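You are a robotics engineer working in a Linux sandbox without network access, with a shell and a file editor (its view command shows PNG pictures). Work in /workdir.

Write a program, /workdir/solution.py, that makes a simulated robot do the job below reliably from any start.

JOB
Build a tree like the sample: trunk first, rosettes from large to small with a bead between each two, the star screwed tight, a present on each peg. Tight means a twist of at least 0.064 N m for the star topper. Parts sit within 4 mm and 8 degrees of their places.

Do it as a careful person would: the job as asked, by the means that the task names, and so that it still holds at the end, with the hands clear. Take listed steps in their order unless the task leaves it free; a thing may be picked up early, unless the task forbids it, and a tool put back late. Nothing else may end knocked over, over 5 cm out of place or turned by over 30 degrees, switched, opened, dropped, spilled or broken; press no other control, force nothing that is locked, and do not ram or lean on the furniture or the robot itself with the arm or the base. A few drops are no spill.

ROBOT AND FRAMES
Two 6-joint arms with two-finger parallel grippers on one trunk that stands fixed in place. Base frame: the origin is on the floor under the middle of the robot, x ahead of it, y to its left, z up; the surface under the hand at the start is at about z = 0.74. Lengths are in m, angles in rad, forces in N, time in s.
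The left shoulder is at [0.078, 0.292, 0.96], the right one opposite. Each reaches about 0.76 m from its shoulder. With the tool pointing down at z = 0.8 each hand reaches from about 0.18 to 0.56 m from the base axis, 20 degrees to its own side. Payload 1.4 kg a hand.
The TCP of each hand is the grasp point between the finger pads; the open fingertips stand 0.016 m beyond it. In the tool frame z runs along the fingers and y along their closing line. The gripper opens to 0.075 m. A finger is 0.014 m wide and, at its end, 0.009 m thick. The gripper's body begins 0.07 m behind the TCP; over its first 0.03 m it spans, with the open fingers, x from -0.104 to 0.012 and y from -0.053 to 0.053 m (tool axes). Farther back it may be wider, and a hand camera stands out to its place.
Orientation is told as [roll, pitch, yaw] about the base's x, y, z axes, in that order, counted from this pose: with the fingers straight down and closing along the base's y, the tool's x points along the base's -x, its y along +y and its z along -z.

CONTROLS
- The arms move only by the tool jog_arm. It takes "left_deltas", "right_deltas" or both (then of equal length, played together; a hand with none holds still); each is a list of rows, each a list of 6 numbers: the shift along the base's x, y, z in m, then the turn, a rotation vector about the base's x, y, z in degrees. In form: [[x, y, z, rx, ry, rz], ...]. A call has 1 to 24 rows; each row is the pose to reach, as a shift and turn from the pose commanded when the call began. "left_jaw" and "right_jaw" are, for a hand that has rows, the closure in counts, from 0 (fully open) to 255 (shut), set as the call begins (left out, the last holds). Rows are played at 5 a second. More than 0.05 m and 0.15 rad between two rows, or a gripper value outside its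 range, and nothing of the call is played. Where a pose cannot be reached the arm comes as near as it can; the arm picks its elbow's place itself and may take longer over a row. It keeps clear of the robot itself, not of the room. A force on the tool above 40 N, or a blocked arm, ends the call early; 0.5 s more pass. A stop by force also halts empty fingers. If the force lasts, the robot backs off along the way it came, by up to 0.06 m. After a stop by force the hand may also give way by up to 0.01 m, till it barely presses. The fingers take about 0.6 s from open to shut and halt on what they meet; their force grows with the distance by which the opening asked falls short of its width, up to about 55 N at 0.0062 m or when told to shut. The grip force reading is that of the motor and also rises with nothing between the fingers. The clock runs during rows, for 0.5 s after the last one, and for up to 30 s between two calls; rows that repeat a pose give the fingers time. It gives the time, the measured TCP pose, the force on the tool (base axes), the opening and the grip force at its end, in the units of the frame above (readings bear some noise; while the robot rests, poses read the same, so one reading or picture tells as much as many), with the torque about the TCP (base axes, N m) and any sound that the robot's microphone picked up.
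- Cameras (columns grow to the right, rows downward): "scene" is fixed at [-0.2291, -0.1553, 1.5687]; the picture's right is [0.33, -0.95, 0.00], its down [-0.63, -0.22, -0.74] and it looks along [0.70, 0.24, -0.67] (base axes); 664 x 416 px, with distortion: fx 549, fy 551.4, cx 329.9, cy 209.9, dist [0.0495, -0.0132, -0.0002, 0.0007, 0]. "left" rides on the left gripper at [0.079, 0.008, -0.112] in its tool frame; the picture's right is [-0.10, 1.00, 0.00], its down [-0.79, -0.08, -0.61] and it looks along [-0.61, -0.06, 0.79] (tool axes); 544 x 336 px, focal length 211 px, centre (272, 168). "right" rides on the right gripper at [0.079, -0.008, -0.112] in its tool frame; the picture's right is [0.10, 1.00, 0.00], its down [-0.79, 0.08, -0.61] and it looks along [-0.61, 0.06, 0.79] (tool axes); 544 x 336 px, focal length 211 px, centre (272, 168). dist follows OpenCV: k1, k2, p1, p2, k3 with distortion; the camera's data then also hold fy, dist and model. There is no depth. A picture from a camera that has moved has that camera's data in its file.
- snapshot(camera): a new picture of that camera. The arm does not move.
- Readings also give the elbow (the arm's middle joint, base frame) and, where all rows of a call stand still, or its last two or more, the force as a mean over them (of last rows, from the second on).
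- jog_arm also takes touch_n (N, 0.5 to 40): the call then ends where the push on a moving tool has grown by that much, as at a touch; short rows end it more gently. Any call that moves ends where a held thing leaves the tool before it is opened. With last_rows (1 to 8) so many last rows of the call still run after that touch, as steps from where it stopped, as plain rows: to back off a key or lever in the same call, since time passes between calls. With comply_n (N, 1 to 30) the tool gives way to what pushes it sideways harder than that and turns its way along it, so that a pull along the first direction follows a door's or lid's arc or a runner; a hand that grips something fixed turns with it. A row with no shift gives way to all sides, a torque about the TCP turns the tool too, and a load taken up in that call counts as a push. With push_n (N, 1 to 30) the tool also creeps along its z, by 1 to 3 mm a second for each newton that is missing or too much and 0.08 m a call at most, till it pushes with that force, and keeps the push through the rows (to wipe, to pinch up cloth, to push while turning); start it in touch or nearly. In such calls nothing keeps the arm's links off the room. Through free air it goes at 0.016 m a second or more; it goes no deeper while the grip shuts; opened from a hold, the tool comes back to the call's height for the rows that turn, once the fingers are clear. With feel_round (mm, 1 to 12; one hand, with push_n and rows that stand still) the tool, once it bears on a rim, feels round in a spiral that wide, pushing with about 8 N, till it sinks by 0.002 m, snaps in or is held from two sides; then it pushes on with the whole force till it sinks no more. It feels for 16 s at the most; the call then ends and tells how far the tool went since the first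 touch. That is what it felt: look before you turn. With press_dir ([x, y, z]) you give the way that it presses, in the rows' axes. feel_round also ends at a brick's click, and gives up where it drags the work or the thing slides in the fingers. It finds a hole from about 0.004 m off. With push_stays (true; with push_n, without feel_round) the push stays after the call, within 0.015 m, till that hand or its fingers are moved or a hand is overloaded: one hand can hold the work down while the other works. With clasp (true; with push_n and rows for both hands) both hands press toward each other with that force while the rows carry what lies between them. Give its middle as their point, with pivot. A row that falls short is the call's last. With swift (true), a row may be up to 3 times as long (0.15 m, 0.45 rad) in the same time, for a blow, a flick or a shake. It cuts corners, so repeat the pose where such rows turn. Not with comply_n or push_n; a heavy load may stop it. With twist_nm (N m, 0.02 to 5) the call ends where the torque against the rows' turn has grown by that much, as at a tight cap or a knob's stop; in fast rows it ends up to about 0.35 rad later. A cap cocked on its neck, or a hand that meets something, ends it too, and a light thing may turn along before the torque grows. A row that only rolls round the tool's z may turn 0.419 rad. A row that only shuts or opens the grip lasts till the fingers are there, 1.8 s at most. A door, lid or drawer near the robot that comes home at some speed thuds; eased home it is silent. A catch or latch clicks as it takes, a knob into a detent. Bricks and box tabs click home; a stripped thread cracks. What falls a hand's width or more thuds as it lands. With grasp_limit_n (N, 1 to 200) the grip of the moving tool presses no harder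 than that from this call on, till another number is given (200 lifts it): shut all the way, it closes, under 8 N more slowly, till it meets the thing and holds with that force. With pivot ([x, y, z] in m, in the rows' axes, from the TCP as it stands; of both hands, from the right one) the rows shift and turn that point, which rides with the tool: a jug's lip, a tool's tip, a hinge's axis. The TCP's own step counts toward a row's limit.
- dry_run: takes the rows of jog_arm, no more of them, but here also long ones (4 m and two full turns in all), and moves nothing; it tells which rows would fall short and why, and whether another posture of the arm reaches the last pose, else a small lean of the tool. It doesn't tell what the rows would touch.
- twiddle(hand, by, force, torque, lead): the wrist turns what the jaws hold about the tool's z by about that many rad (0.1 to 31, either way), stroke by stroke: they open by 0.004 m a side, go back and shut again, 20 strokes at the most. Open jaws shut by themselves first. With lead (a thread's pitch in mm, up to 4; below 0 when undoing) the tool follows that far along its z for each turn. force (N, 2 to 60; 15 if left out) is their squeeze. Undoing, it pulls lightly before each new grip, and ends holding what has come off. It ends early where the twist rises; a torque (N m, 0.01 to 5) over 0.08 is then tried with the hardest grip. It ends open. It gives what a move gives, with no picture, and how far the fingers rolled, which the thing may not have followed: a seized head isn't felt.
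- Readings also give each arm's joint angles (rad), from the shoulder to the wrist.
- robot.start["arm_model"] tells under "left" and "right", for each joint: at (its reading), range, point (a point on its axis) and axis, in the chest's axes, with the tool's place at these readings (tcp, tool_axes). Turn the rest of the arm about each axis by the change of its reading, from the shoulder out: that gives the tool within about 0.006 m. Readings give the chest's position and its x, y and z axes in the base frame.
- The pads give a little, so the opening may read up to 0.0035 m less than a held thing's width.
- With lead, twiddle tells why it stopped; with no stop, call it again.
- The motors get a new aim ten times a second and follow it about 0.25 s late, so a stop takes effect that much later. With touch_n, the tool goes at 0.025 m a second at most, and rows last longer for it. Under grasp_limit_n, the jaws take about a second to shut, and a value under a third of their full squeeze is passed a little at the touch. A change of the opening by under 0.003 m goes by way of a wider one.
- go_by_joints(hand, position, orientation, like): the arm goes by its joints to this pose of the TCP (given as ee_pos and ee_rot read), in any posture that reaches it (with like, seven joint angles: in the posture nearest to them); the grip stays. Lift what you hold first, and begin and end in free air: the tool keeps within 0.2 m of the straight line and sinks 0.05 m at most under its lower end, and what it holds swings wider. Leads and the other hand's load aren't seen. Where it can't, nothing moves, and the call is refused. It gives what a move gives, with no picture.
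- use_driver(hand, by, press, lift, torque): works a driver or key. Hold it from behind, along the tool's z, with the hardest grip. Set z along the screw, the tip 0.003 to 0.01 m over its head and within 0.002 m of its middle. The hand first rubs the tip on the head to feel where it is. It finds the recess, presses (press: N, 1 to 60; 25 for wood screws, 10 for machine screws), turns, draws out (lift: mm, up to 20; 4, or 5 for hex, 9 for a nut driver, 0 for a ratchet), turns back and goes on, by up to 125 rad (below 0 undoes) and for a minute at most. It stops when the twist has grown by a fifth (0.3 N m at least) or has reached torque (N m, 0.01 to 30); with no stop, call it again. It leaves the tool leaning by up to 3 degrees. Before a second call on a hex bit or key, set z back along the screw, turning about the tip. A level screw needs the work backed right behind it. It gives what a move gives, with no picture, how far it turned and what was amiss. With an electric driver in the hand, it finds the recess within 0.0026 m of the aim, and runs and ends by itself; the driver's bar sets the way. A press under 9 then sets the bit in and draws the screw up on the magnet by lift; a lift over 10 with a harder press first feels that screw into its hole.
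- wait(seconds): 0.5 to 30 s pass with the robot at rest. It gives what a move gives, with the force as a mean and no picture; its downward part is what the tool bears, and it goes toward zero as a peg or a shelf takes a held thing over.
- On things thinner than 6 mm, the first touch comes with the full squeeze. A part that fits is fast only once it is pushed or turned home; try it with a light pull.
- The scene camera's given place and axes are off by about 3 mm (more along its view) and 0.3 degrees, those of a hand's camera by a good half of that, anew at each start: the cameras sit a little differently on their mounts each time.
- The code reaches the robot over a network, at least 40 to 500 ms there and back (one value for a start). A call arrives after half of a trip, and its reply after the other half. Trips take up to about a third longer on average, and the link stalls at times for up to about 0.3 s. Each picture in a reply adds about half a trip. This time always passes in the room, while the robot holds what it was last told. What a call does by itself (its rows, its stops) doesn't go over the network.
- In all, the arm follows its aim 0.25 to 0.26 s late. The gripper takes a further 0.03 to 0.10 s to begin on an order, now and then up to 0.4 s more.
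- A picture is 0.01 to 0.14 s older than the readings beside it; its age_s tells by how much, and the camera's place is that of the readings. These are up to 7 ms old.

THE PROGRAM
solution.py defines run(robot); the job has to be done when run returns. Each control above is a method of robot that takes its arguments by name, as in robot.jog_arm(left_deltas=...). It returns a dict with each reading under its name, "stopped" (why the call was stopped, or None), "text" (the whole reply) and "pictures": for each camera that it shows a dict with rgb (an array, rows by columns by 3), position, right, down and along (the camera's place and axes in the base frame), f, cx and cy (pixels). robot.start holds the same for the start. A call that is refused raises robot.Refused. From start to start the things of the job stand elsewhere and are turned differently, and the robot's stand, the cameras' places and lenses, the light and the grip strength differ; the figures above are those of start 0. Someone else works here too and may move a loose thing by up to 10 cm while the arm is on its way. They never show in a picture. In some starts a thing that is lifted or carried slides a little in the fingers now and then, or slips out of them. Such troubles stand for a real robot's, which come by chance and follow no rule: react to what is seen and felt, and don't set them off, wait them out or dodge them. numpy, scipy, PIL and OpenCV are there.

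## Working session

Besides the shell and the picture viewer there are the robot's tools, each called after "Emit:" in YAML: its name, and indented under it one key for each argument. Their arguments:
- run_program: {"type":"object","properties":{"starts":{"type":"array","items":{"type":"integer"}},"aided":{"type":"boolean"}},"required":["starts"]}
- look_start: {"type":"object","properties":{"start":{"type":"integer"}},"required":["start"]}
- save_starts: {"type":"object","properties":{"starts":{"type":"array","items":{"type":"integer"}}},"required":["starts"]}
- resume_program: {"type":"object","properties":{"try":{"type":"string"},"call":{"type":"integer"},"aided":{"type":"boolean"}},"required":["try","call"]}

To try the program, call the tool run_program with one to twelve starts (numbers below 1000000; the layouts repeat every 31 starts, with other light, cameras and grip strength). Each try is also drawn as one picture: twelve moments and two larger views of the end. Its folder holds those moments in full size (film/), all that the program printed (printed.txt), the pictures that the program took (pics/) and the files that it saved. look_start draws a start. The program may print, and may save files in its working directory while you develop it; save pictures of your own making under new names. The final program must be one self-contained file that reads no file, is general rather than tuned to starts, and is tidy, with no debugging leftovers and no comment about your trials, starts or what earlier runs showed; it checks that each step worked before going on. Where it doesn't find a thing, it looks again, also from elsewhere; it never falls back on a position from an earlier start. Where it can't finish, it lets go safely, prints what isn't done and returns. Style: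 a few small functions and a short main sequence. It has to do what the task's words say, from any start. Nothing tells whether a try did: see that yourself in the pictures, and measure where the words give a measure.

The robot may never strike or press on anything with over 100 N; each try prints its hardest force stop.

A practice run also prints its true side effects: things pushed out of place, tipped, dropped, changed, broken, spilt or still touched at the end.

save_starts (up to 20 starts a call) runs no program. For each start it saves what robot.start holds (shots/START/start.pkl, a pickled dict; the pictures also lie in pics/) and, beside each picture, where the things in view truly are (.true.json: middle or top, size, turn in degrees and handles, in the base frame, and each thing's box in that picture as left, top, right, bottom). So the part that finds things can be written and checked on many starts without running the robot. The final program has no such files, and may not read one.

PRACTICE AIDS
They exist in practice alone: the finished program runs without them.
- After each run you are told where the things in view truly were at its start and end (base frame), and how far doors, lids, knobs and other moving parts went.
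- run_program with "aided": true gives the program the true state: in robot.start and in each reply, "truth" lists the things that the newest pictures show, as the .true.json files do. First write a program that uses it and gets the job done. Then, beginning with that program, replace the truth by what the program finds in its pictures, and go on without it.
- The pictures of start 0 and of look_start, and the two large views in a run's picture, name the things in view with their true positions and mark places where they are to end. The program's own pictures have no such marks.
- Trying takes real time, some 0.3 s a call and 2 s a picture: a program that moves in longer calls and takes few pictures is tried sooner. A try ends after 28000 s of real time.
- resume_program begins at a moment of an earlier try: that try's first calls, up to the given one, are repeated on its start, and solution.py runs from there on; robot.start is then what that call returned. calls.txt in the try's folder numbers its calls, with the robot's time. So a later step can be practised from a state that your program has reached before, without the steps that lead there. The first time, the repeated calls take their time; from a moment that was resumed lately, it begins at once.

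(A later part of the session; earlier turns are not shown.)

View /workdir/dev/a.png

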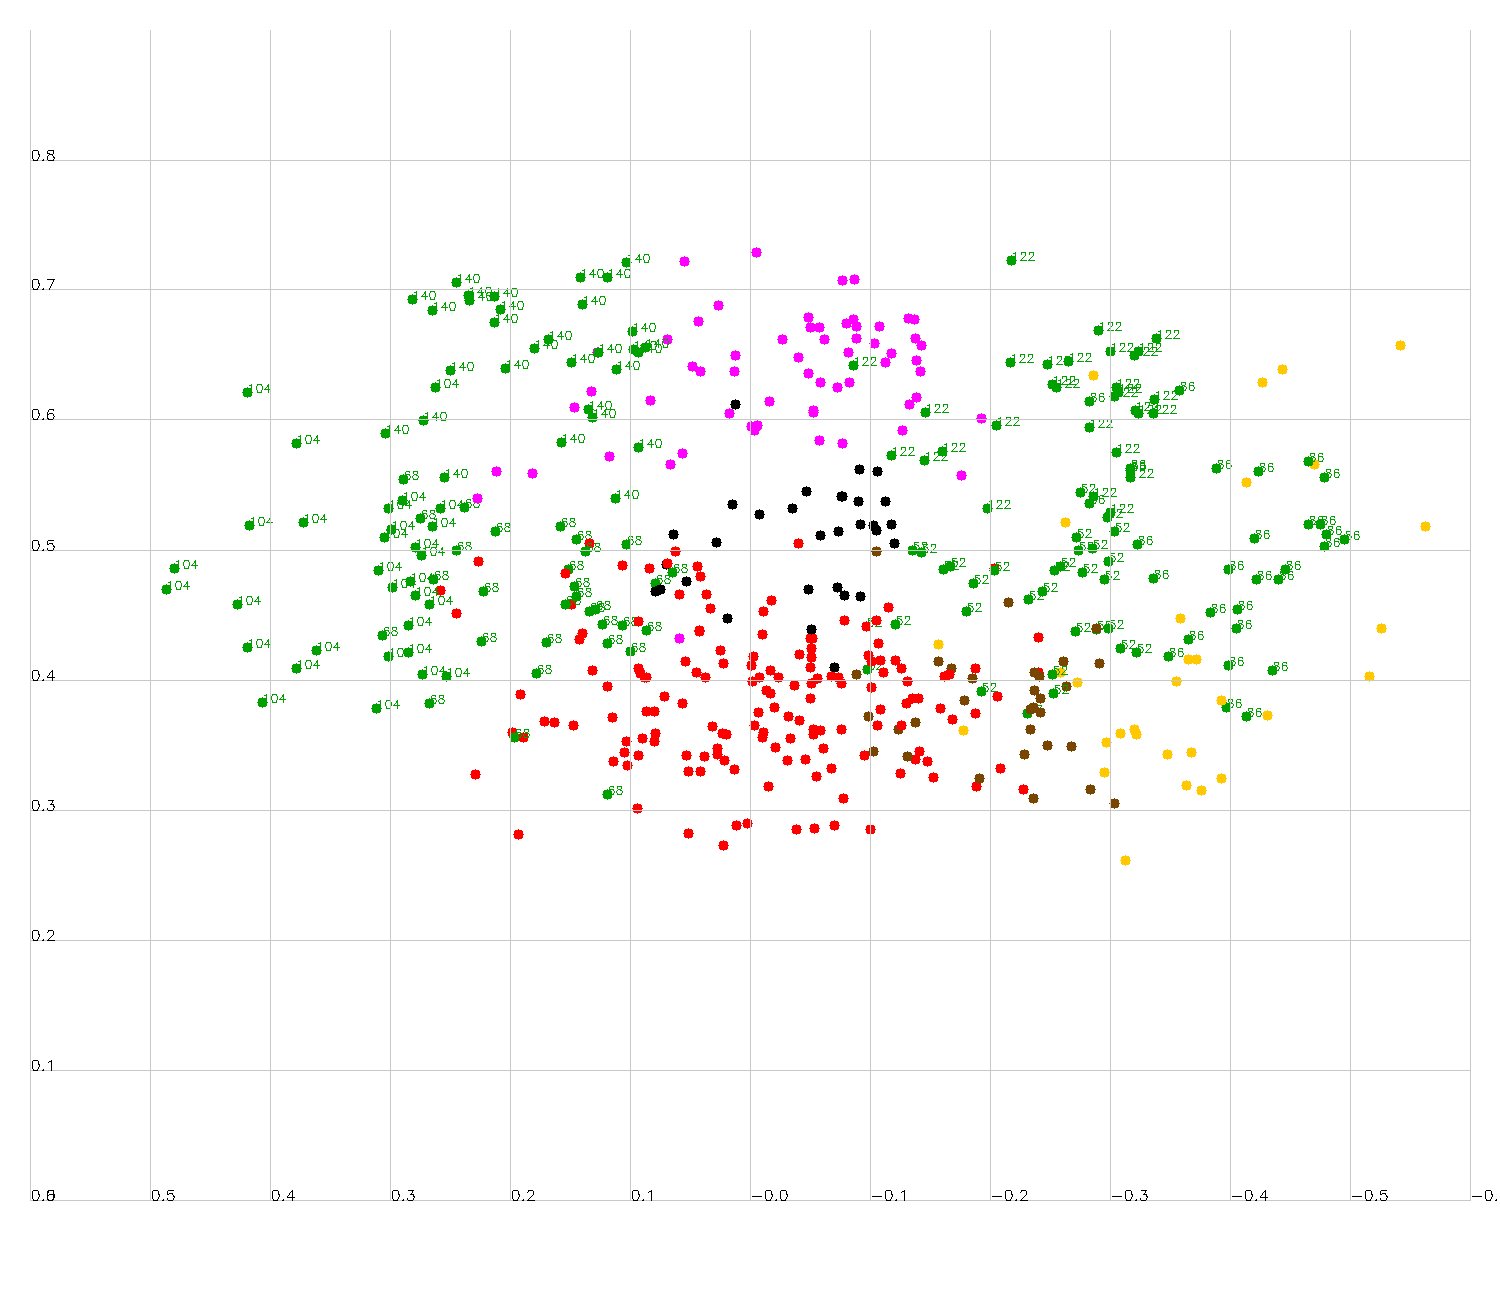

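```bash
cd /workdir; cat > dev/k0.py <<'E'
import json,pickle,numpy as np
np.set_printoptions(precision=4,suppress=True,linewidth=200)
for s in range(31):
    d=pickle.load(open(f'shots/{s}/start.pkl','rb'))
    t=json.load(open(f'shots/{s}/pics/000_scene.true.json'))['things']
    m=d['arm_model']
    c=np.array(t[0]['centre'][:2])
    L=np.array(m['left']['point'][0][:2]);R=np.array(m['right']['point'][0][:2])
    far=max(min(np.linalg.norm(np.array(x['centre'][:2])-L),np.linalg.norm(np.array(x['centre'][:2])-R)) for x in t[1:])
    print(s,d['chest position'],L,R,d['left_ee_pos'],d['right_ee_pos'],'rod dist L %.3f R %.3f'%(np.linalg.norm(c-L),np.linalg.norm(c-R)),'far %.3f'%far)
E
python3 dev/k0.py; python3 -c "
import pickle,cv2,numpy as np
d=pickle.load(open('shots/3/start.pkl','rb'))
im=d['pictures']['scene']['rgb'][:,:,::-1]
a=cv2.resize(im[20:240,30:250],None,fx=4,fy=4,interpolation=cv2.INTER_CUBIC)
b=cv2.resize(im[130:350,444:664],None,fx=4,fy=4,interpolation=cv2.INTER_CUBIC)
cv2.imwrite('dev/a.png',(255*(np.hstack([a,b])/255.)**0.7).astype(np.uint8))
"
```

```text
0 [0.0001, 0.0002, 0.9598] [0.06 0.3 ] [ 0.06 -0.3 ] [0.2801, 0.1809, 1.0261] [0.2766, -0.4409, 1.0115] rod dist L 0.487 R 0.567 far 0.632
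1 [0.0, -0.0, 0.9601] [0.06 0.3 ] [ 0.06 -0.3 ] [0.2604, 0.0821, 0.9948] [0.3457, -0.1892, 0.9635] rod dist L 0.616 R 0.521 far 0.669
2 [0.0001, 0.0, 0.9599] [0.06 0.3 ] [ 0.06 -0.3 ] [0.2581, 0.4635, 1.0195] [0.318, -0.0995, 0.9652] rod dist L 0.559 R 0.551 far 0.641
3 [0.0001, 0.0001, 0.96] [0.06 0.3 ] [ 0.06 -0.3 ] [0.3219, 0.2257, 0.9635] [0.2855, -0.4285, 0.9973] rod dist L 0.510 R 0.580 far 0.633
4 [0.0, -0.0001, 0.9601] [0.06 0.3 ] [ 0.06 -0.3 ] [0.2623, 0.078, 1.0025] [0.3306, -0.2147, 0.9638] rod dist L 0.555 R 0.461 far 0.627
5 [0.0002, 0.0002, 0.96] [0.06 0.3 ] [ 0.06 -0.3 ] [0.3158, 0.1074, 0.9894] [0.2624, -0.4595, 1.0118] rod dist L 0.623 R 0.634 far 0.731
6 [-0.0, -0.0, 0.96] [0.06 0.3 ] [ 0.06 -0.3 ] [0.2715, 0.0319, 0.9961] [0.3346, -0.209, 0.9638] rod dist L 0.644 R 0.536 far 0.690
7 [0.0, 0.0, 0.96] [0.06 0.3 ] [ 0.06 -0.3 ] [0.3547, 0.2452, 0.9636] [0.2677, -0.0529, 0.9641] rod dist L 0.464 R 0.557 far 0.617
8 [0.0001, -0.0001, 0.9599] [0.06 0.3 ] [ 0.06 -0.3 ] [0.2685, 0.0495, 0.9649] [0.3322, -0.2773, 0.995] rod dist L 0.611 R 0.499 far 0.643
9 [-0.0001, -0.0001, 0.9601] [0.06 0.3 ] [ 0.06 -0.3 ] [0.2979, 0.1503, 0.9909] [0.2683, -0.4512, 0.9998] rod dist L 0.554 R 0.570 far 0.645
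10 [0.0, -0.0001, 0.9599] [0.06 0.3 ] [ 0.06 -0.3 ] [0.2593, 0.0838, 1.0178] [0.3389, -0.2009, 0.9638] rod dist L 0.509 R 0.419 far 0.568
11 [0.0002, -0.0001, 0.9601] [0.06 0.3 ] [ 0.06 -0.3 ] [0.2635, 0.069, 1.0129] [0.3162, -0.236, 0.999] rod dist L 0.612 R 0.480 far 0.641
12 [0.0001, -0.0, 0.96] [0.06 0.3 ] [ 0.06 -0.3 ] [0.3414, 0.1966, 0.9638] [0.2676, -0.0548, 1.0109] rod dist L 0.468 R 0.556 far 0.639
13 [-0.0, 0.0001, 0.9601] [0.06 0.3 ] [ 0.06 -0.3 ] [0.2722, 0.0365, 0.9603] [0.316, -0.2342, 0.964] rod dist L 0.631 R 0.512 far 0.660
14 [-0.0, 0.0, 0.9602] [0.06 0.3 ] [ 0.06 -0.3 ] [0.2631, 0.0738, 0.9891] [0.303, -0.1356, 0.9635] rod dist L 0.596 R 0.547 far 0.682
15 [-0.0001, 0.0, 0.9599] [0.06 0.3 ] [ 0.06 -0.3 ] [0.2577, 0.088, 1.0045] [0.2993, -0.1488, 0.9648] rod dist L 0.538 R 0.481 far 0.633
16 [0.0001, -0.0001, 0.96] [0.06 0.3 ] [ 0.06 -0.3 ] [0.3081, 0.1255, 0.9644] [0.2554, -0.0958, 1.0119] rod dist L 0.478 R 0.502 far 0.609
17 [-0.0001, -0.0001, 0.96] [0.06 0.3 ] [ 0.06 -0.3 ] [0.2665, 0.0597, 0.9643] [0.324, -0.2246, 1.0068] rod dist L 0.555 R 0.470 far 0.641
18 [-0.0, 0.0, 0.96] [0.06 0.3 ] [ 0.06 -0.3 ] [0.322, 0.0898, 0.9645] [0.3059, -0.2494, 1.0133] rod dist L 0.636 R 0.544 far 0.684
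19 [-0.0002, -0.0001, 0.9601] [0.06 0.3 ] [ 0.06 -0.3 ] [0.2602, 0.0803, 1.0164] [0.308, -0.2472, 0.9952] rod dist L 0.611 R 0.531 far 0.649
20 [-0.0002, 0.0, 0.96] [0.06 0.3 ] [ 0.06 -0.3 ] [0.3357, 0.2076, 0.9633] [0.284, -0.4267, 0.9605] rod dist L 0.484 R 0.546 far 0.625
21 [-0.0001, 0.0001, 0.96] [0.06 0.3 ] [ 0.06 -0.3 ] [0.2685, 0.046, 0.9646] [0.2883, -0.1666, 1.0143] rod dist L 0.611 R 0.530 far 0.661
22 [0.0001, -0.0001, 0.9599] [0.06 0.3 ] [ 0.06 -0.3 ] [0.269, 0.0506, 0.9641] [0.3336, -0.214, 0.9638] rod dist L 0.576 R 0.511 far 0.644
23 [0.0001, -0.0001, 0.96] [0.06 0.3 ] [ 0.06 -0.3 ] [0.272, 0.0319, 0.9656] [0.3632, -0.2659, 0.9646] rod dist L 0.609 R 0.495 far 0.628
24 [0.0001, -0.0001, 0.96] [0.06 0.3 ] [ 0.06 -0.3 ] [0.2701, 0.0431, 0.9645] [0.3238, -0.2266, 0.9642] rod dist L 0.604 R 0.505 far 0.675
25 [0.0001, -0.0001, 0.9598] [0.06 0.3 ] [ 0.06 -0.3 ] [0.2596, 0.0791, 0.9945] [0.3407, -0.1988, 0.9638] rod dist L 0.579 R 0.541 far 0.685
26 [-0.0, 0.0, 0.9599] [0.06 0.3 ] [ 0.06 -0.3 ] [0.2644, 0.0639, 1.0069] [0.3267, -0.2212, 1.0077] rod dist L 0.517 R 0.453 far 0.611
27 [-0.0001, 0.0002, 0.96] [0.06 0.3 ] [ 0.06 -0.3 ] [0.2723, 0.0255, 0.9646] [0.2985, -0.2567, 0.9638] rod dist L 0.563 R 0.454 far 0.599
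28 [-0.0001, -0.0001, 0.9601] [0.06 0.3 ] [ 0.06 -0.3 ] [0.2718, 0.0307, 0.9644] [0.3389, -0.2016, 0.9641] rod dist L 0.588 R 0.507 far 0.647
29 [-0.0001, 0.0, 0.96] [0.06 0.3 ] [ 0.06 -0.3 ] [0.273, 0.0164, 0.9646] [0.2747, -0.1894, 1.0256] rod dist L 0.622 R 0.495 far 0.653
30 [-0.0, 0.0001, 0.96] [0.06 0.3 ] [ 0.06 -0.3 ] [0.3017, 0.1416, 1.0] [0.311, -0.122, 0.9929] rod dist L 0.522 R 0.554 far 0.657
```

View /workdir/dev/a.png

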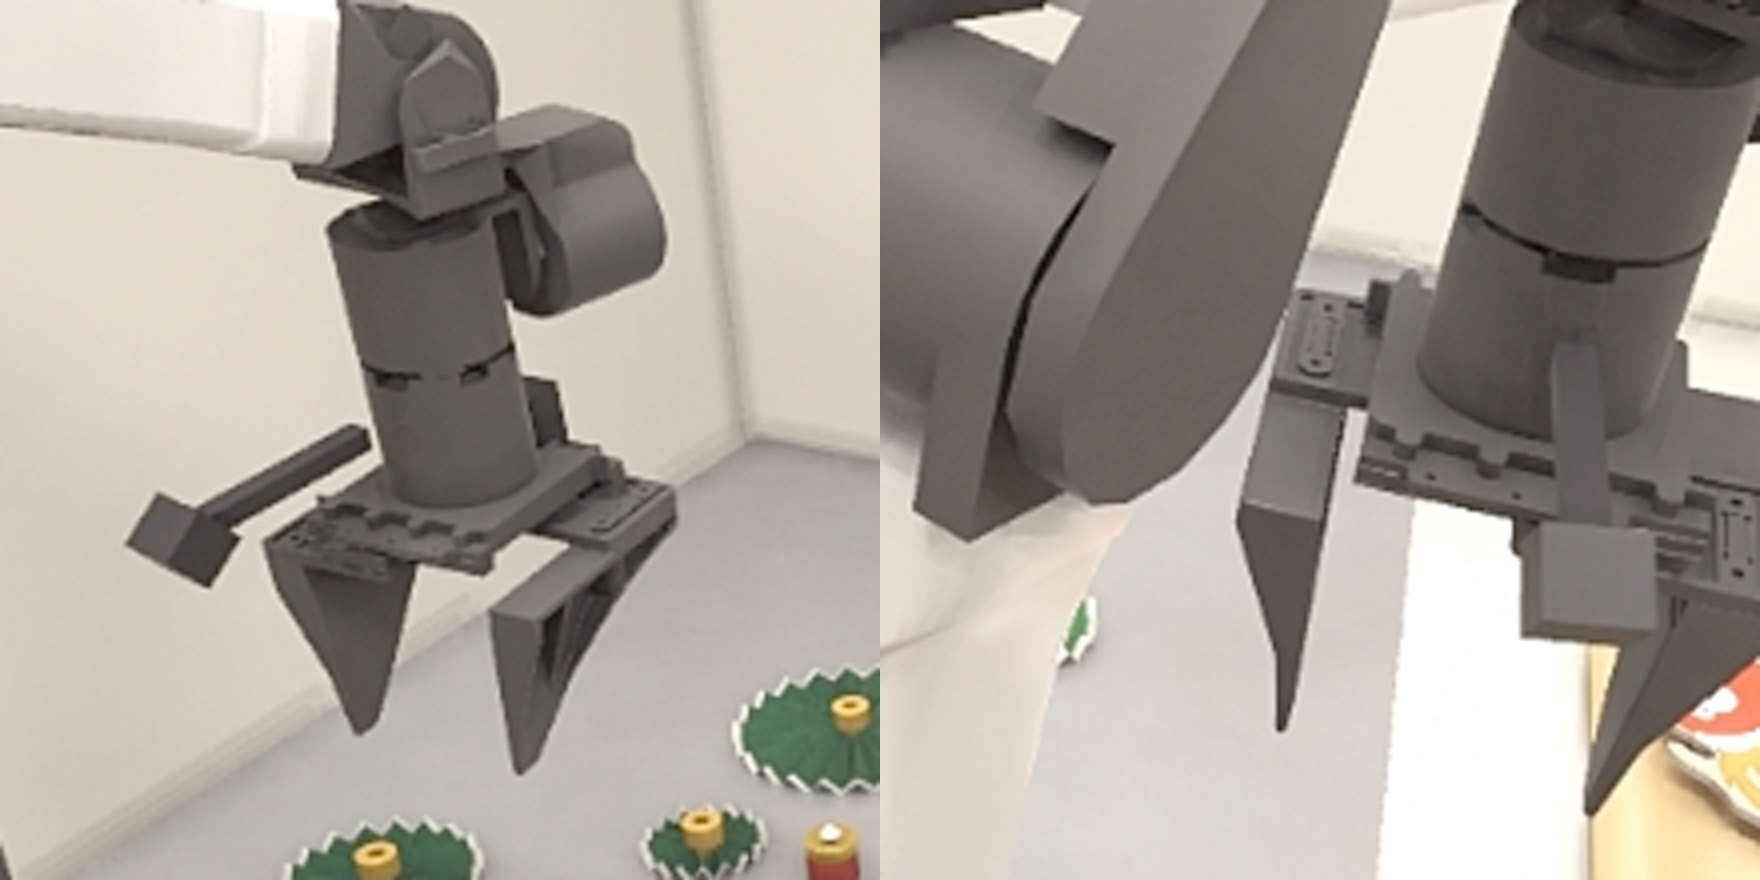

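```bash
cd /workdir; cat > dev/kin.py <<'E'
import numpy as np
from scipy.spatial.transform import Rotation as Rot
DOWN=np.diag([-1.,1.,-1.])
def rot(v): return Rot.from_rotvec(v).as_matrix()
def tool(yaw,tilt): return rot([0,0,yaw])@rot([0,-tilt,0])@DOWN
class Kin:
    def __init__(s,start,side):
        m=start['arm_model'][side]; k=[0,1,3,4,5,6]
        c=np.array([0,0,0.96])
        s.at=np.array(m['at'])[k]; s.rng=np.array(m['range'])[k]
        s.pt=np.array(m['point'])[k]+c; s.ax=np.array(m['axis'])[k]; s.ax/=np.linalg.norm(s.ax,axis=1)[:,None]
        s.tcp=np.array(m['tcp'])+c; s.R=np.array(m['tool_axes']).T
    def fk(s,q):
        R=np.eye(3);t=np.zeros(3);P=[];A=[]
        for i in range(6):
            P.append(R@s.pt[i]+t);A.append(R@s.ax[i])
            r=rot(s.ax[i]*(q[i]-s.at[i])); t=R@(s.pt[i]-r@s.pt[i])+t; R=R@r
        return R@s.tcp+t,R@s.R,np.array(P),np.array(A)
    def ik(s,p,R,q=None,n=60):
        q=(s.at if q is None else q).copy()
        for _ in range(n):
            a,B,P,A=s.fk(q)
            e=np.r_[p-a,0.2*Rot.from_matrix(R@B.T).as_rotvec()]
            if np.linalg.norm(e)<1e-5: break
            J=np.vstack([np.cross(A,a-P).T,0.2*A.T])
            dq=J.T@np.linalg.solve(J@J.T+1e-4*np.eye(6),e)
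            q=np.clip(q+dq*min(1,0.4/np.abs(dq).max()),s.rng[:,0],s.rng[:,1])
        return q,np.linalg.norm(e)
E
cat > dev/k1.py <<'E'
import sys; sys.path.insert(0,'dev')
from kin import *
import pickle,json
np.set_printoptions(precision=3,suppress=True,linewidth=200)
d=pickle.load(open('shots/0/start.pkl','rb'))
k=Kin(d,'left')
print(k.fk(np.array([0,0,1.5708,1.5708,1.5708,0])))
for z in [0.75,0.78,0.9,1.02,1.05]:
  for tilt in [0,10,20,30,35,40,45,50,60,75,90]:
    ok=[];q=None;qq=None
    for r in np.arange(0.2,0.8,0.005):
        q,e=k.ik(np.array([0.06+r,0.3,z]),tool(0,np.radians(tilt)),q)
        if e<5e-4: ok.append(r);qq=q
    print(z,tilt,(round(min(ok),3),round(max(ok),3),qq) if ok else None)
E
python3 dev/k1.py
```

```text
(array([0.281, 0.3  , 1.044]), array([[-1., -0.,  0.],
       [-0.,  1., -0.],
       [-0., -0., -1.]]), array([[0.06 , 0.3  , 0.919],
       [0.08 , 0.3  , 0.96 ],
       [0.08 , 0.3  , 1.224],
       [0.325, 0.3  , 1.284],
       [0.364, 0.3  , 1.21 ],
       [0.325, 0.3  , 1.175]]), array([[ 0.,  0., -1.],
       [-0.,  1.,  0.],
       [-0.,  1., -0.],
       [-0.,  1., -0.],
       [ 1.,  0.,  0.],
       [-0.,  0.,  1.]]))
0.75 0 (np.float64(0.2), np.float64(0.49), array([0.   , 1.442, 0.384, 1.316, 1.571, 0.   ]))
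0.75 10 (np.float64(0.2), np.float64(0.53), array([0.   , 1.391, 0.472, 1.105, 1.571, 0.   ]))
0.75 20 (np.float64(0.2), np.float64(0.575), array([0.   , 1.446, 0.372, 0.974, 1.571, 0.   ]))
0.75 30 (np.float64(0.2), np.float64(0.615), array([0.   , 1.429, 0.45 , 0.739, 1.571, 0.   ]))
0.75 35 (np.float64(0.21), np.float64(0.635), array([0.   , 1.445, 0.45 , 0.636, 1.571, 0.   ]))
0.75 40 (np.float64(0.23), np.float64(0.655), array([0.   , 1.481, 0.414, 0.548, 1.571, 0.   ]))
0.75 45 (np.float64(0.245), np.float64(0.675), array([0.   , 1.587, 0.243, 0.526, 1.571, 0.   ]))
0.75 50 (np.float64(0.26), np.float64(0.69), array([0.   , 1.538, 0.394, 0.337, 1.571, 0.   ]))
0.75 60 (np.float64(0.325), np.float64(0.72), array([0.   , 1.671, 0.24 , 0.182, 1.571, 0.   ]))
0.75 75 (np.float64(0.465), np.float64(0.745), array([ 0.   ,  1.715,  0.365, -0.248,  1.571, -0.   ]))
0.75 90 (np.float64(0.585), np.float64(0.745), array([ 0.   ,  1.782,  0.484, -0.694,  1.571, -0.   ]))
0.78 0 (np.float64(0.2), np.float64(0.485), array([0.   , 1.336, 0.478, 1.327, 1.571, 0.   ]))
0.78 10 (np.float64(0.2), np.float64(0.53), array([0.   , 1.399, 0.336, 1.232, 1.571, 0.   ]))
0.78 20 (np.float64(0.2), np.float64(0.57), array([0.   , 1.339, 0.471, 0.983, 1.571, 0.   ]))
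0.78 30 (np.float64(0.2), np.float64(0.615), array([0.   , 1.419, 0.352, 0.847, 1.571, 0.   ]))
0.78 35 (np.float64(0.2), np.float64(0.635), array([0.   , 1.421, 0.38 , 0.73 , 1.571, 0.   ]))
0.78 40 (np.float64(0.22), np.float64(0.655), array([0.   , 1.449, 0.36 , 0.634, 1.571, 0.   ]))
0.78 45 (np.float64(0.245), np.float64(0.675), array([0.   , 1.53 , 0.24 , 0.585, 1.571, 0.   ]))
0.78 50 (np.float64(0.26), np.float64(0.69), array([0.   , 1.471, 0.412, 0.386, 1.571, 0.   ]))
0.78 60 (np.float64(0.29), np.float64(0.72), array([0.   , 1.531, 0.408, 0.155, 1.571, 0.   ]))
0.78 75 (np.float64(0.44), np.float64(0.75), array([ 0.   ,  1.647,  0.385, -0.199,  1.571, -0.   ]))
0.78 90 (np.float64(0.57), np.float64(0.755), array([ 0.   ,  1.732,  0.46 , -0.621,  1.571, -0.   ]))
0.9 0 (np.float64(0.2), np.float64(0.45), array([0.   , 1.024, 0.616, 1.502, 1.571, 0.   ]))
0.9 10 (np.float64(0.2), np.float64(0.5), array([0.   , 1.159, 0.334, 1.474, 1.571, 0.   ]))
0.9 20 (np.float64(0.2), np.float64(0.545), array([0.   , 1.213, 0.24 , 1.338, 1.571, 0.   ]))
0.9 30 (np.float64(0.2), np.float64(0.59), array([0.   , 1.235, 0.24 , 1.141, 1.571, 0.   ]))
0.9 35 (np.float64(0.2), np.float64(0.61), array([0.   , 1.169, 0.407, 0.955, 1.571, 0.   ]))
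0.9 40 (np.float64(0.2), np.float64(0.63), array([0.   , 1.151, 0.482, 0.811, 1.571, 0.   ]))
0.9 45 (np.float64(0.2), np.float64(0.655), array([0.   , 1.258, 0.314, 0.784, 1.571, 0.   ]))
0.9 50 (np.float64(0.2), np.float64(0.675), array([0.   , 1.265, 0.352, 0.652, 1.571, 0.   ]))
0.9 60 (np.float64(0.2), np.float64(0.71), array([0.   , 1.276, 0.448, 0.37 , 1.571, 0.   ]))
0.9 75 (np.float64(0.315), np.float64(0.755), array([ 0.   ,  1.482,  0.245,  0.106,  1.571, -0.   ]))
0.9 90 (np.float64(0.465), np.float64(0.775), array([ 0.   ,  1.535,  0.377, -0.341,  1.571, -0.   ]))
1.02 0 (np.float64(0.2), np.float64(0.31), array([0.   , 0.336, 1.271, 1.534, 1.571, 0.   ]))
1.02 10 (np.float64(0.2), np.float64(0.41), array([0.   , 0.635, 0.803, 1.529, 1.571, 0.   ]))
1.02 20 (np.float64(0.2), np.float64(0.475), array([0.   , 0.816, 0.5  , 1.477, 1.571, 0.   ]))
1.02 30 (np.float64(0.2), np.float64(0.525), array([0.   , 0.858, 0.468, 1.292, 1.571, 0.   ]))
1.02 35 (np.float64(0.2), np.float64(0.555), array([0.   , 0.994, 0.24 , 1.295, 1.571, 0.   ]))
1.02 40 (np.float64(0.2), np.float64(0.58), array([0.   , 1.016, 0.24 , 1.186, 1.571, 0.   ]))
1.02 45 (np.float64(0.2), np.float64(0.605), array([0.   , 1.042, 0.24 , 1.073, 1.571, 0.   ]))
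1.02 50 (np.float64(0.2), np.float64(0.625), array([0.   , 0.96 , 0.456, 0.852, 1.571, 0.   ]))
1.02 60 (np.float64(0.2), np.float64(0.67), array([0.   , 1.017, 0.474, 0.604, 1.571, 0.   ]))
1.02 75 (np.float64(0.2), np.float64(0.73), array([ 0.   ,  1.244,  0.243,  0.345,  1.571, -0.   ]))
1.02 90 (np.float64(0.23), np.float64(0.765), array([ 0.   ,  1.311,  0.356, -0.096,  1.571, -0.   ]))
1.05 0 None
1.05 10 (np.float64(0.2), np.float64(0.36), array([0.   , 0.418, 1.015, 1.534, 1.571, 0.   ]))
1.05 20 (np.float64(0.2), np.float64(0.445), array([0.   , 0.675, 0.619, 1.499, 1.571, 0.   ]))
1.05 30 (np.float64(0.2), np.float64(0.505), array([0.   , 0.822, 0.398, 1.398, 1.571, 0.   ]))
1.05 35 (np.float64(0.2), np.float64(0.53), array([0.   , 0.824, 0.432, 1.274, 1.571, 0.   ]))
1.05 40 (np.float64(0.2), np.float64(0.56), array([0.   , 0.946, 0.24 , 1.256, 1.571, 0.   ]))
1.05 45 (np.float64(0.2), np.float64(0.585), array([0.   , 0.949, 0.287, 1.121, 1.571, 0.   ]))
1.05 50 (np.float64(0.2), np.float64(0.61), array([0.   , 0.956, 0.333, 0.98 , 1.571, 0.   ]))
1.05 60 (np.float64(0.2), np.float64(0.655), array([0.   , 0.956, 0.464, 0.674, 1.571, 0.   ]))
1.05 75 (np.float64(0.2), np.float64(0.715), array([ 0.   ,  1.067,  0.473,  0.292,  1.571, -0.   ]))
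1.05 90 (np.float64(0.22), np.float64(0.755), array([ 0.   ,  1.19 ,  0.478, -0.097,  1.571, -0.   ]))
```

```bash
cd /workdir; cat > dev/base.py <<'E'
import numpy as np, cv2, pickle, time, os
from scipy.spatial.transform import Rotation as Rot
np.set_printoptions(precision=4,suppress=True,linewidth=200)
DOWN=np.diag([-1.,1.,-1.])
def rot(v): return Rot.from_rotvec(v).as_matrix()
def logr(R): return Rot.from_matrix(R).as_rotvec()
def tool(yaw,tilt): return rot([0,0,np.radians(yaw)])@rot([0,-np.radians(tilt),0])@DOWN
class B:
    def __init__(s,robot):
        s.r=robot; s.last=robot.start; s.log=[]; s.n=0
    def pose(s,h):
        return np.array(s.last[h+'_ee_pos']),Rot.from_euler('xyz',s.last[h+'_ee_rot']).as_matrix()@DOWN
    def call(s,name,**k):
        t=time.time(); r=getattr(s.r,name)(**k)
        if 'left_ee_pos' in r: s.last=r
        s.n+=1
        s.log.append((name,k,{a:b for a,b in r.items() if a!='pictures'}))
        if r.get('stopped'): print('STOP',s.n,r['stopped'])
        return r
    def move(s,h,p,R=None,step=0.03,hold=0,**k):
        p0,R0=s.pose(h); d=np.array(p)-p0; w=logr(R@R0.T) if R is not None else np.zeros(3)
        n=int(max(1,np.ceil(np.linalg.norm(d)/step),np.ceil(np.linalg.norm(w)/0.12)))
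        rows=[list(np.r_[d*i/n,np.degrees(w)*i/n]) for i in range(1,n+1)]
        rows+=[rows[-1]]*hold
        if 'jaw' in k: k[h+'_jaw']=k.pop('jaw')
        base=np.zeros(6)
        if len(rows)>24:
            s.move(h,p0+d/2,rot(w/2)@R0,step); return s.move(h,p,R,step,hold,**k)
        return s.call('jog_arm',**{h+'_deltas':[[float(x) for x in r] for r in rows]},**k)
    def go(s,h,p,R=None,n=2,**k):
        for i in range(n):
            r=s.move(h,p,R,**k); a,A=s.pose(h)
            print(' go',s.n,h,'err',(a-p)*1000,np.degrees(logr(A@R.T)) if R is not None else '', 'F',r[h+'_wrist_force'],'t',r['time'])
        return r
    def snap(s,c,name):
        r=s.call('snapshot',camera=c)
        pickle.dump(dict(r),open(name+'.pkl','wb'))
        return r
def things(r):
    t=r['truth']
    return t
E
cat > dev/e1.py <<'E'
def run(robot):
    b=B(robot)
    print(os.getcwd(), os.listdir('.'))
    print(robot.start['truth'])
    r=b.move('left',[0.28,0.2,1.03],tool(-20,30))
    print(r['text']); print(r.keys(), r['pictures'].keys())
    r=b.snap('left','a0'); print(r['text'], r.keys())
    rod=np.array([0.489,0.07,0.995])
    u=np.array([np.cos(-.49),np.sin(-.49),0])
    b.go('left',rod+[0,0,0.03],tool(-28,45),n=4); b.snap('left','a1')
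    b.go('left',rod+[0,0,0.015]+0.0*u,tool(-28,45),n=3,jaw=180); b.snap('left','a2')
    b.go('left',rod+[0,0,0.05],tool(-28,45),n=1,jaw=0)
    b.go('left',rod+[0,0,0.05]-0.15*u,tool(-28,30),n=1)
    b.go('left',rod+[0,0,-0.12]-0.1*u,tool(-28,20),n=2); b.snap('left','a3')
    b.go('left',[0.356,0.189,0.79],tool(-20,20),n=2); b.snap('left','a4')
    b.go('left',[0.382,0.267,0.79],tool(-5,40),n=2); b.snap('left','a5')
    b.go('right',[0.40,-0.3,0.9],tool(0,40),n=1)
    b.go('right',[0.58,-0.286,0.82],tool(0,40),n=2); b.snap('right','a6')
    b.go('right',[0.487,-0.167,0.79],tool(15,40),n=2); b.snap('right','a7')
    b.go('right',[0.362,-0.124,0.8],tool(25,20),n=2); b.snap('right','a8')
    b.snap('scene','a9')
    pickle.dump(b.log,open('log.pkl','wb'))
E
cat dev/base.py dev/e1.py > solution.py
```

```text
(no output)
```

Emit:
run_program:
  starts: [0]
  aided: true

```text
start 0: the program ran to its end; ended at 30 s after 33 calls; force stops 0; side effects: none; picture: runs/003_start0/film.png
truly, at the start (base frame, m): tree stand middle [0.489, 0.07, 0.868], turned -88.0 degrees; tree trunk middle [0.362, -0.124, 0.754], turned -62.0 degrees; paper rosette middle [0.59, 0.304, 0.749], turned -72.0 degrees; spacer bead middle [0.469, 0.258, 0.748], turned -96.0 degrees; paper rosette middle [0.642, -0.086, 0.749], turned -96.0 degrees; spacer bead middle [0.356, 0.189, 0.748], turned 107.0 degrees; paper rosette middle [0.47, 0.486, 0.749], turned -123.0 degrees; spacer bead middle [0.342, 0.093, 0.748], turned -99.0 degrees; paper rosette middle [0.536, -0.283, 0.749], turned 65.0 degrees; spacer bead middle [0.446, -0.079, 0.748], turned -61.0 degrees; paper rosette middle [0.382, 0.267, 0.749], turned -103.0 degrees; spacer bead middle [0.331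, 0.013, 0.748], turned -93.0 degrees; paper rosette middle [0.487, -0.167, 0.749], turned -94.0 degrees; round present middle [0.61, 0.146, 0.755], turned -51.0 degrees; round present middle [0.637, 0.041, 0.755], turned 43.0 degrees; star topper middle [0.634, -0.286, 0.774], turned 124.0 degrees
truly, at the end (base frame, m): tree stand middle [0.489, 0.07, 0.868], turned -88.0 degrees; tree trunk middle [0.362, -0.124, 0.754], turned -62.0 degrees; paper rosette middle [0.59, 0.304, 0.749], turned -72.0 degrees; spacer bead middle [0.469, 0.258, 0.748], turned -96.0 degrees; paper rosette middle [0.642, -0.086, 0.749], turned -96.0 degrees; spacer bead middle [0.356, 0.189, 0.748], turned 107.0 degrees; paper rosette middle [0.47, 0.486, 0.749], turned -123.0 degrees; spacer bead middle [0.342, 0.093, 0.748], turned -99.0 degrees; paper rosette middle [0.536, -0.283, 0.749], turned 65.0 degrees; spacer bead middle [0.446, -0.079, 0.748], turned -61.0 degrees; paper rosette middle [0.382, 0.267, 0.749], turned -103.0 degrees; spacer bead middle [0.331, 0.013, 0.748], turned -93.0 degrees; paper rosette middle [0.487, -0.167, 0.749], turned -94.0 degrees; round present middle [0.61, 0.146, 0.755], turned -51.0 degrees; round present middle [0.637, 0.041, 0.755], turned 43.0 degrees; star topper middle [0.634, -0.286, 0.774], turned 124.0 degrees
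, 0.0002, 0.9598]
chest axes: [[1.0, 0.0, 0.0], [0.0, 1.0, 0.0], [0.0, 0.0, 1.0]]
dict_keys(['stopped', 'text', 'time', 'left_ee_pos', 'left_ee_rot', 'left_wrist_force', 'left_wrist_torque', 'left_gripper_width', 'left_grip_force', 'left_joint angles', 'left_elbow', 'right_ee_pos', 'right_ee_rot', 'right_wrist_force', 'right_wrist_torque', 'right_gripper_width', 'right_grip_force', 'right_joint angles', 'right_elbow', "left joints allow a turn about the tool's z of", 'chest position', 'chest axes', 'truth', 'pictures']) dict_keys([])
taken dict_keys(['stopped', 'text', 'taken', 'truth', 'pictures'])
 go 3 left err [0.9 2.3 0.1] [-0.1146 -0.043  -0.0987] F [2.9, -2.1, 0.3] t 4.4
 go 4 left err [-0.4 -0.2 -0.3] [-0.0789 -0.062  -0.1155] F [0.0, -0.5, -0.5] t 5.1
 go 5 left err [-0.5 -0.5 -0.2] [-0.0972 -0.1821 -0.1895] F [0.5, 0.1, 1.1] t 5.9
 go 6 left err [-0.9  0.  -0.7] [ 0.3152 -0.0122  0.2083] F [-0.7, -0.6, -0.9] t 6.7
 go 8 left err [-0.2 -0.5  1.3] [-0.1235  0.0266 -0.1392] F [-0.6, 0.5, 0.0] t 8.0
 go 9 left err [ 0.2 -0.5  0.7] [-0.1235  0.0266 -0.1392] F [-1.0, -0.8, -0.2] t 8.8
 go 10 left err [-0.1  0.3  0.1] [ 0.1539 -0.0557  0.3736] F [0.4, -0.3, 0.2] t 9.6
 go 12 left err [-0.8 -1.  -1.8] [ 0.1179 -0.0372 -0.1826] F [-0.7, 0.5, -0.6] t 11.1
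 go 13 left err [ 2.7499 -0.2939 -1.4   ] [-0.0445  0.1275 -0.1894] F [2.1, -0.6, 0.4] t 12.7
 go 14 left err [-1.0667  1.9374  3.2   ] [ 0.0161 -0.199   0.0217] F [-0.2, 0.2, -0.1] t 14.4
 go 15 left err [-1.5667  0.7374 -0.7   ] [-0.0068  0.3322  0.0386] F [-0.7, 0.1, 0.3] t 15.2
 go 17 left err [ 4.2 -2.7  0.8] [-0.178  -0.1752  0.079 ] F [0.7, -0.4, -0.6] t 16.7
 go 18 left err [-3.4  0.7 -4.2] [0.5014 0.4313 0.1197] F [0.6, -1.0, -0.8] t 17.5
 go 20 left err [ 0.6  0.9 -0.5] [-0.0965 -0.0992  0.1134] F [0.0, -0.1, 1.0] t 18.9
 go 21 left err [-0.2  0.4 -0.9] [-0.0868  0.0151  0.0562] F [0.8, 0.5, -0.8] t 19.7
 go 23 right err [2.2 0.4 3.1] [-0.0873 -0.2218  0.0981] F [-0.5, -1.1, 1.2] t 21.9
 go 24 right err [-1.9 -1.6 -1.2] [-0.0871 -0.2219  0.2127] F [-3.9, -0.6, 0.1] t 23.9
 go 25 right err [ 0.2 -0.8  0.1] [ 0.3081  0.1208 -0.2582] F [-1.1, -0.3, -0.2] t 24.7
 go 27 right err [-1.   0.6 -6.3] [-0.3209  0.5149 -0.0776] F [1.7, 1.3, 0.1] t 26.6
 go 28 right err [-0.3  0.1 -0.3] [-0.2057  0.4272 -0.0618] F [2.0, 0.7, -1.3] t 27.3
 go 30 right err [-0.8 -0.1  1.7] [ 0.0228 -0.3016  0.2853] F [1.0, -0.4, -2.0] t 29.0
 go 31 right err [1.1 1.8 2.8] [ 0.484  -0.4024  0.0803] F [-1.2, -1.2, -0.3] t 29.8
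```

```bash
cd /workdir; ls -R runs/003_start0 | head -60; head -c 300 runs/003_start0/printed.txt; echo; sed -n 3,24p runs/003_start0/printed.txt | cut -c1-200; head -5 runs/003_start0/calls.txt | cut -c1-300
```

```text
runs/003_start0:
a0.pkl
a1.pkl
a2.pkl
a3.pkl
a4.pkl
a5.pkl
a6.pkl
a7.pkl
a8.pkl
a9.pkl
calls.txt
film
film.png
log.pkl
pics
printed.txt
solution.py

runs/003_start0/film:
00_0s.png
01_5s.png
02_5s.png
03_11s.png
04_17s.png
05_17s.png
06_22s.png
07_22s.png
08_27s.png
09_30s.png
10_30s.png
11_30s.png

runs/003_start0/pics:
000_left.json
000_left.png
000_right.json
000_right.png
000_scene.json
000_scene.png
002_left.json
002_left.png
008_left.json
008_left.png
012_left.json
012_left.png
018_left.json
018_left.png
022_left.json
022_left.png
025_left.json
025_left.png
030_right.json
030_right.png
034_right.json
034_right.png
037_right.json
037_right.png
038_scene.json
038_scene.png
/workdir/runs/003_start0 ['.link', 'solution.py', 'printed.txt', 'pics']
[{'name': 'tree stand', 'centre': [0.489, 0.07, 0.868], 'size': [0.215, 0.12, 0.256], 'yaw': -88.0, 'tilt': 0, 'foot_top_z': [0.74, 0.995]}, {'name': 'tree trunk', 'centre': [0.362, -0.124, 0.754], 'size': [0.03, 0.03, 0.028], 
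time: 1.8
left_ee_pos: [0.2802, 0.1994, 1.032]
left_ee_rot: [0.0, -0.52, -0.344]
left_wrist_force: [0.0, 0.2, -0.5]
left_wrist_torque: [-0.05, 0.0, -0.01]
left_gripper_width: 0.0753
left_grip_force: 0.1
left_joint angles: [0.447, -0.405, 0.0, 1.977, 1.051, 1.621, 0.089]
left_elbow: [-0.017, 0.3344, 1.2024]
right_ee_pos: [0.2767, -0.4409, 1.0115]
right_ee_rot: [-0.012, -0.002, 0.0]
right_wrist_force: [0.8, -0.2, 1.0]
right_wrist_torque: [0.02, 0.0, 0.01]
right_gripper_width: 0.0751
right_grip_force: 0.0
right_joint angles: [-0.49, 0.091, 0.0, 1.604, 1.44, 1.581, -0.489]
right_elbow: [0.1001, -0.3234, 1.2249]
left joints allow a turn about the tool's z of: [2.269, -2.094]
chest position: [0.0001, 0.0002, 0.9598]
chest axes: [[1.0, 0.0, 0.0], [0.0, 1.0, 0.0], [0.0, 0.0, 1.0]]
dict_keys(['stopped', 'text', 'time', 'left_ee_pos', 'left_ee_rot', 'left_wrist_force', 'left_wrist_torque', 'left_gripper_width', 'left_grip_force', 'left_joint angles', 'left_elbow', 'right_ee_pos',
taken dict_keys(['stopped', 'text', 'taken', 'truth', 'pictures'])
1 1.8 s jog_arm
2 1.9 s snapshot
3 4.4 s jog_arm
4 5.1 s jog_arm
5 5.9 s jog_arm
```

```bash
cd /workdir; cat > dev/show.py <<'E'
import sys,pickle,cv2,numpy as np
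# usage: show.py scale cols files...
sc=float(sys.argv[1]);nc=int(sys.argv[2]);ims=[]
for f in sys.argv[3:]:
    if f.endswith('.pkl'):
        d=pickle.load(open(f,'rb')); c,p=list(d['pictures'].items())[0]; im=p['rgb'][:,:,::-1]
    else: im=cv2.imread(f); c='scene' if 'scene' in f or 'film' in f else 'h'
    if c!='scene' and im.shape[:2]==(336,544): im=im[::-1,::-1]
    im=cv2.resize(im,(int(544*sc),int(336*sc)),interpolation=cv2.INTER_CUBIC if sc>1 else cv2.INTER_AREA)
    cv2.putText(im,f.split('/')[-1][:-4],(5,18),0,0.6,(255,0,255),2)
    ims.append(im)
while len(ims)%nc: ims.append(np.zeros_like(ims[0]))
cv2.imwrite('dev/a.png',np.vstack([np.hstack(ims[i:i+nc]) for i in range(0,len(ims),nc)]))
E
python3 dev/show.py 1.6 2 runs/003_start0/a[1-6].pkl
```

```text
(no output)
```

View /workdir/dev/a.png

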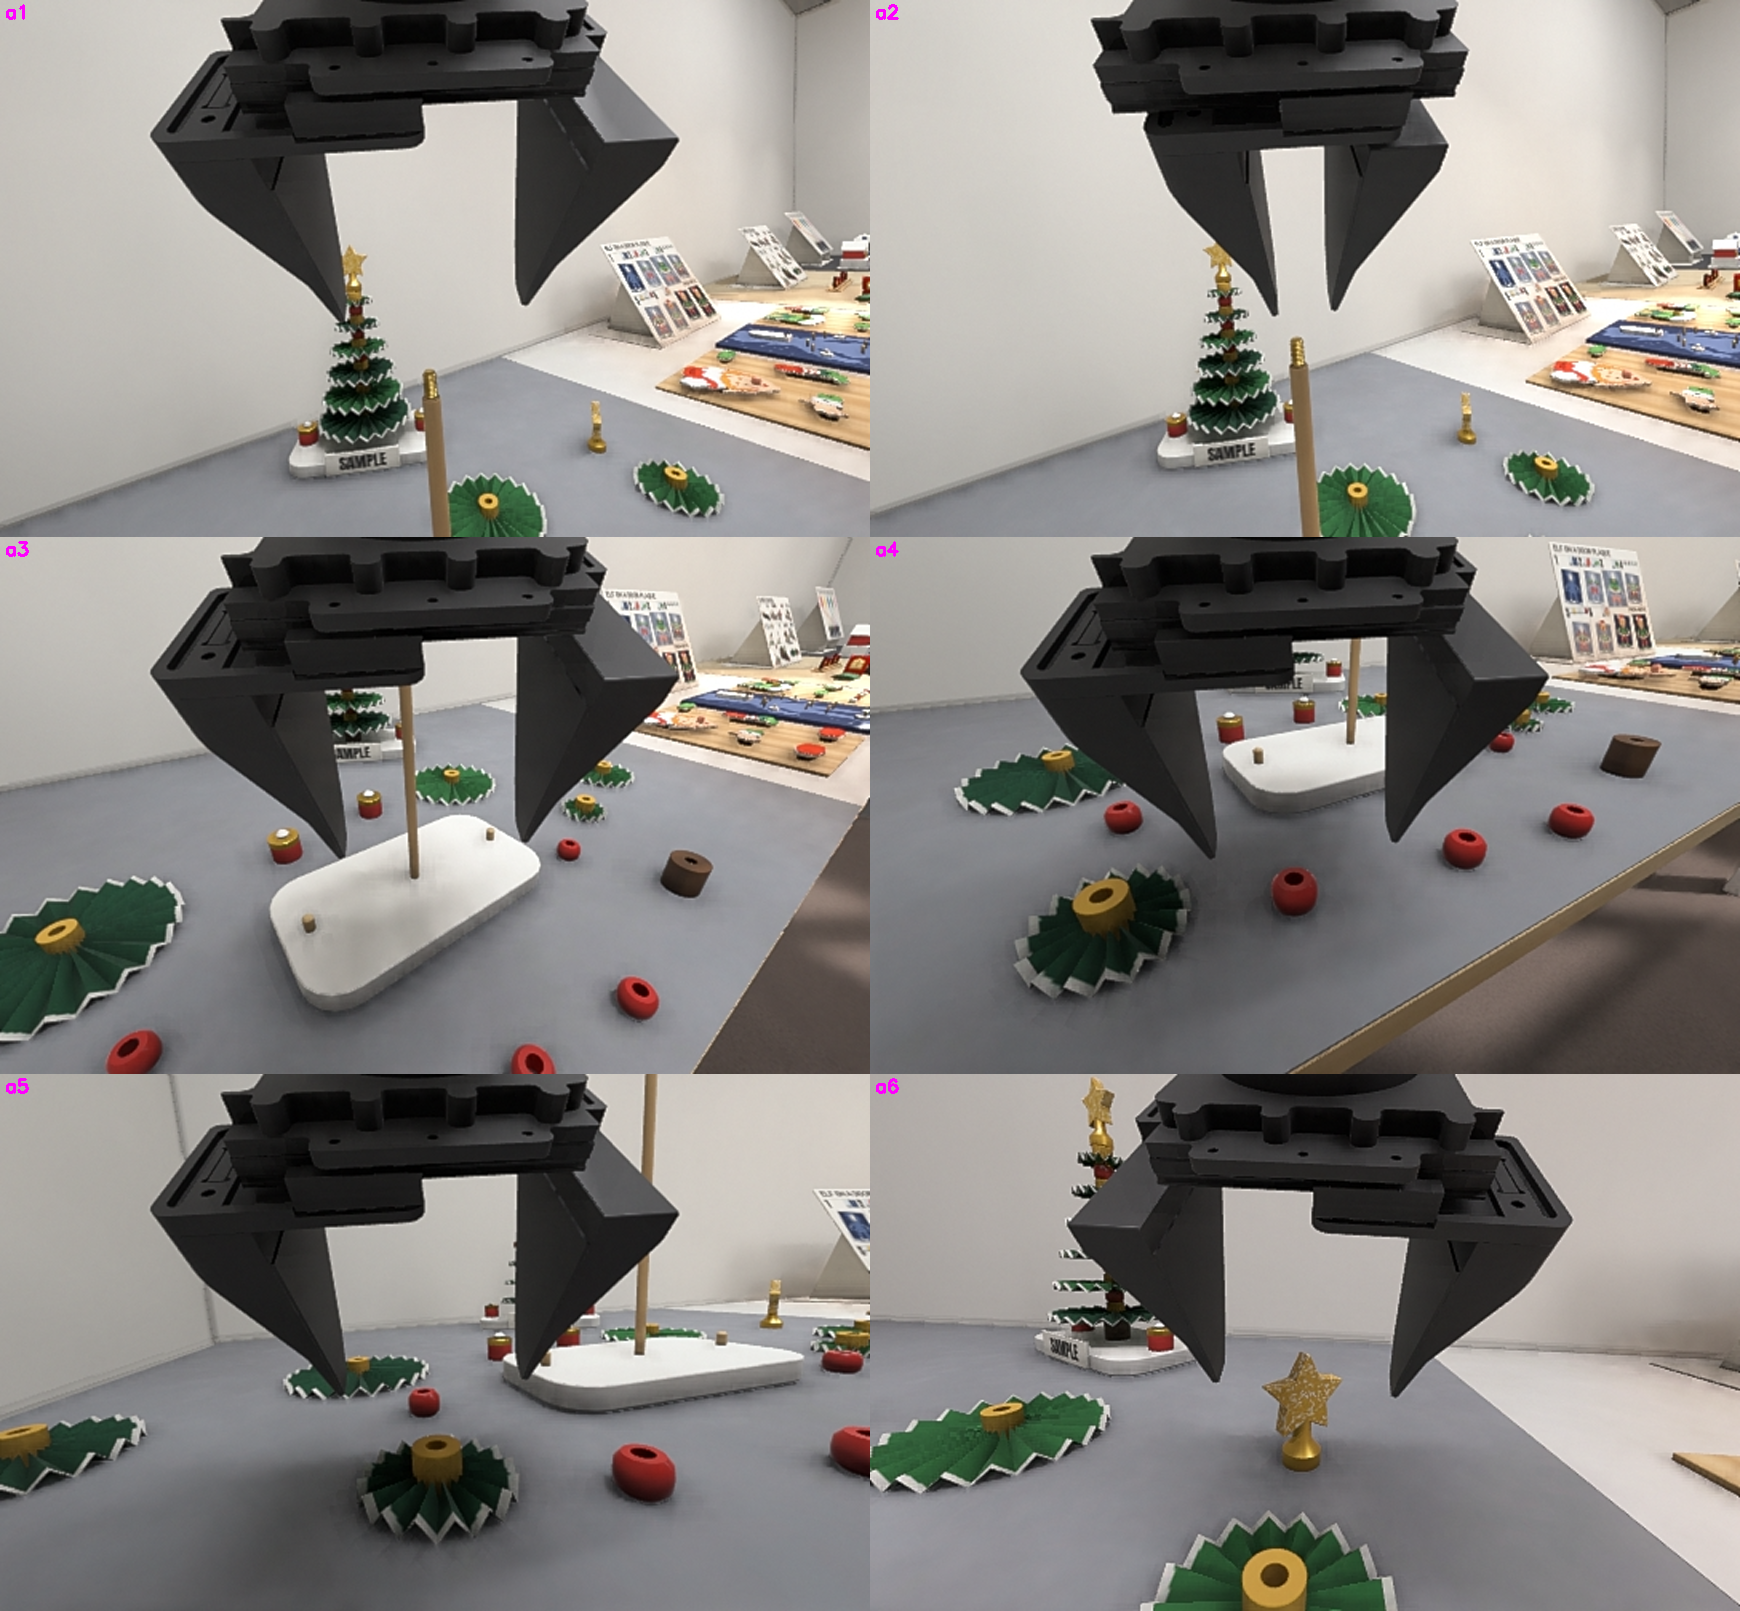

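```bash
cd /workdir; cat > dev/ov.py <<'E'
import sys,pickle,cv2,numpy as np
def proj(p,X):
    X=np.atleast_2d(X)-p['position']; z=X@p['along']
    return np.c_[p['cx']+p['f']*(X@p['right'])/z,p['cy']+p['f']*(X@p['down'])/z],z
def ring(c,r,z,n=48):
    a=np.linspace(0,2*np.pi,n); return np.c_[c[0]+r*np.cos(a),c[1]+r*np.sin(a),np.full(n,z)]
def draw(im,p,X,sc,col=(255,255,0)):
    u,z=proj(p,X)
    if (z>0.02).all(): cv2.polylines(im,[np.round(((u+0.0)*sc+(sc-1)/2)*8).astype(np.int32)],False,col,1,cv2.LINE_AA,3)
def overlay(p,T,sc):
    im=cv2.resize(p['rgb'][:,:,::-1],None,fx=sc,fy=sc,interpolation=cv2.INTER_CUBIC)
    for t in T:
        c=t['centre']
        if t['name']=='tree stand':
            draw(im,p,np.array([[c[0],c[1],.756],[c[0],c[1],.9955]]),sc)
            a=np.radians(t['yaw']);u=np.array([np.cos(a),np.sin(a),0]);v=np.array([-u[1],u[0],0])
            draw(im,p,np.array([np.r_[c[:2],.756]+i*.1075*u+j*.06*v for i,j in[(1,1),(1,-1),(-1,-1),(-1,1),(1,1)]]),sc)
        elif t['name']=='paper rosette':
            draw(im,p,ring(c,t['size'][0]/2,t['foot_top_z'][0]),sc);draw(im,p,ring(c,.012,t['foot_top_z'][1]),sc)
        else:
            for z in t['foot_top_z']: draw(im,p,ring(c,t['size'][1]/2,z),sc)
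    return im
if __name__=='__main__':
    ims=[];sc=float(sys.argv[1])
    for f in sys.argv[2:]:
        d=pickle.load(open(f,'rb')); c,p=list(d['pictures'].items())[0]
        ims.append(overlay(p,d['truth'],sc)[::-1,::-1])
    while len(ims)%2: ims.append(np.zeros_like(ims[0]))
    cv2.imwrite('dev/a.png',np.vstack([np.hstack(ims[i:i+2]) for i in range(0,len(ims),2)]))
E
python3 dev/ov.py 1.6 runs/003_start0/a[234678].pkl
```

```text
(no output)
```

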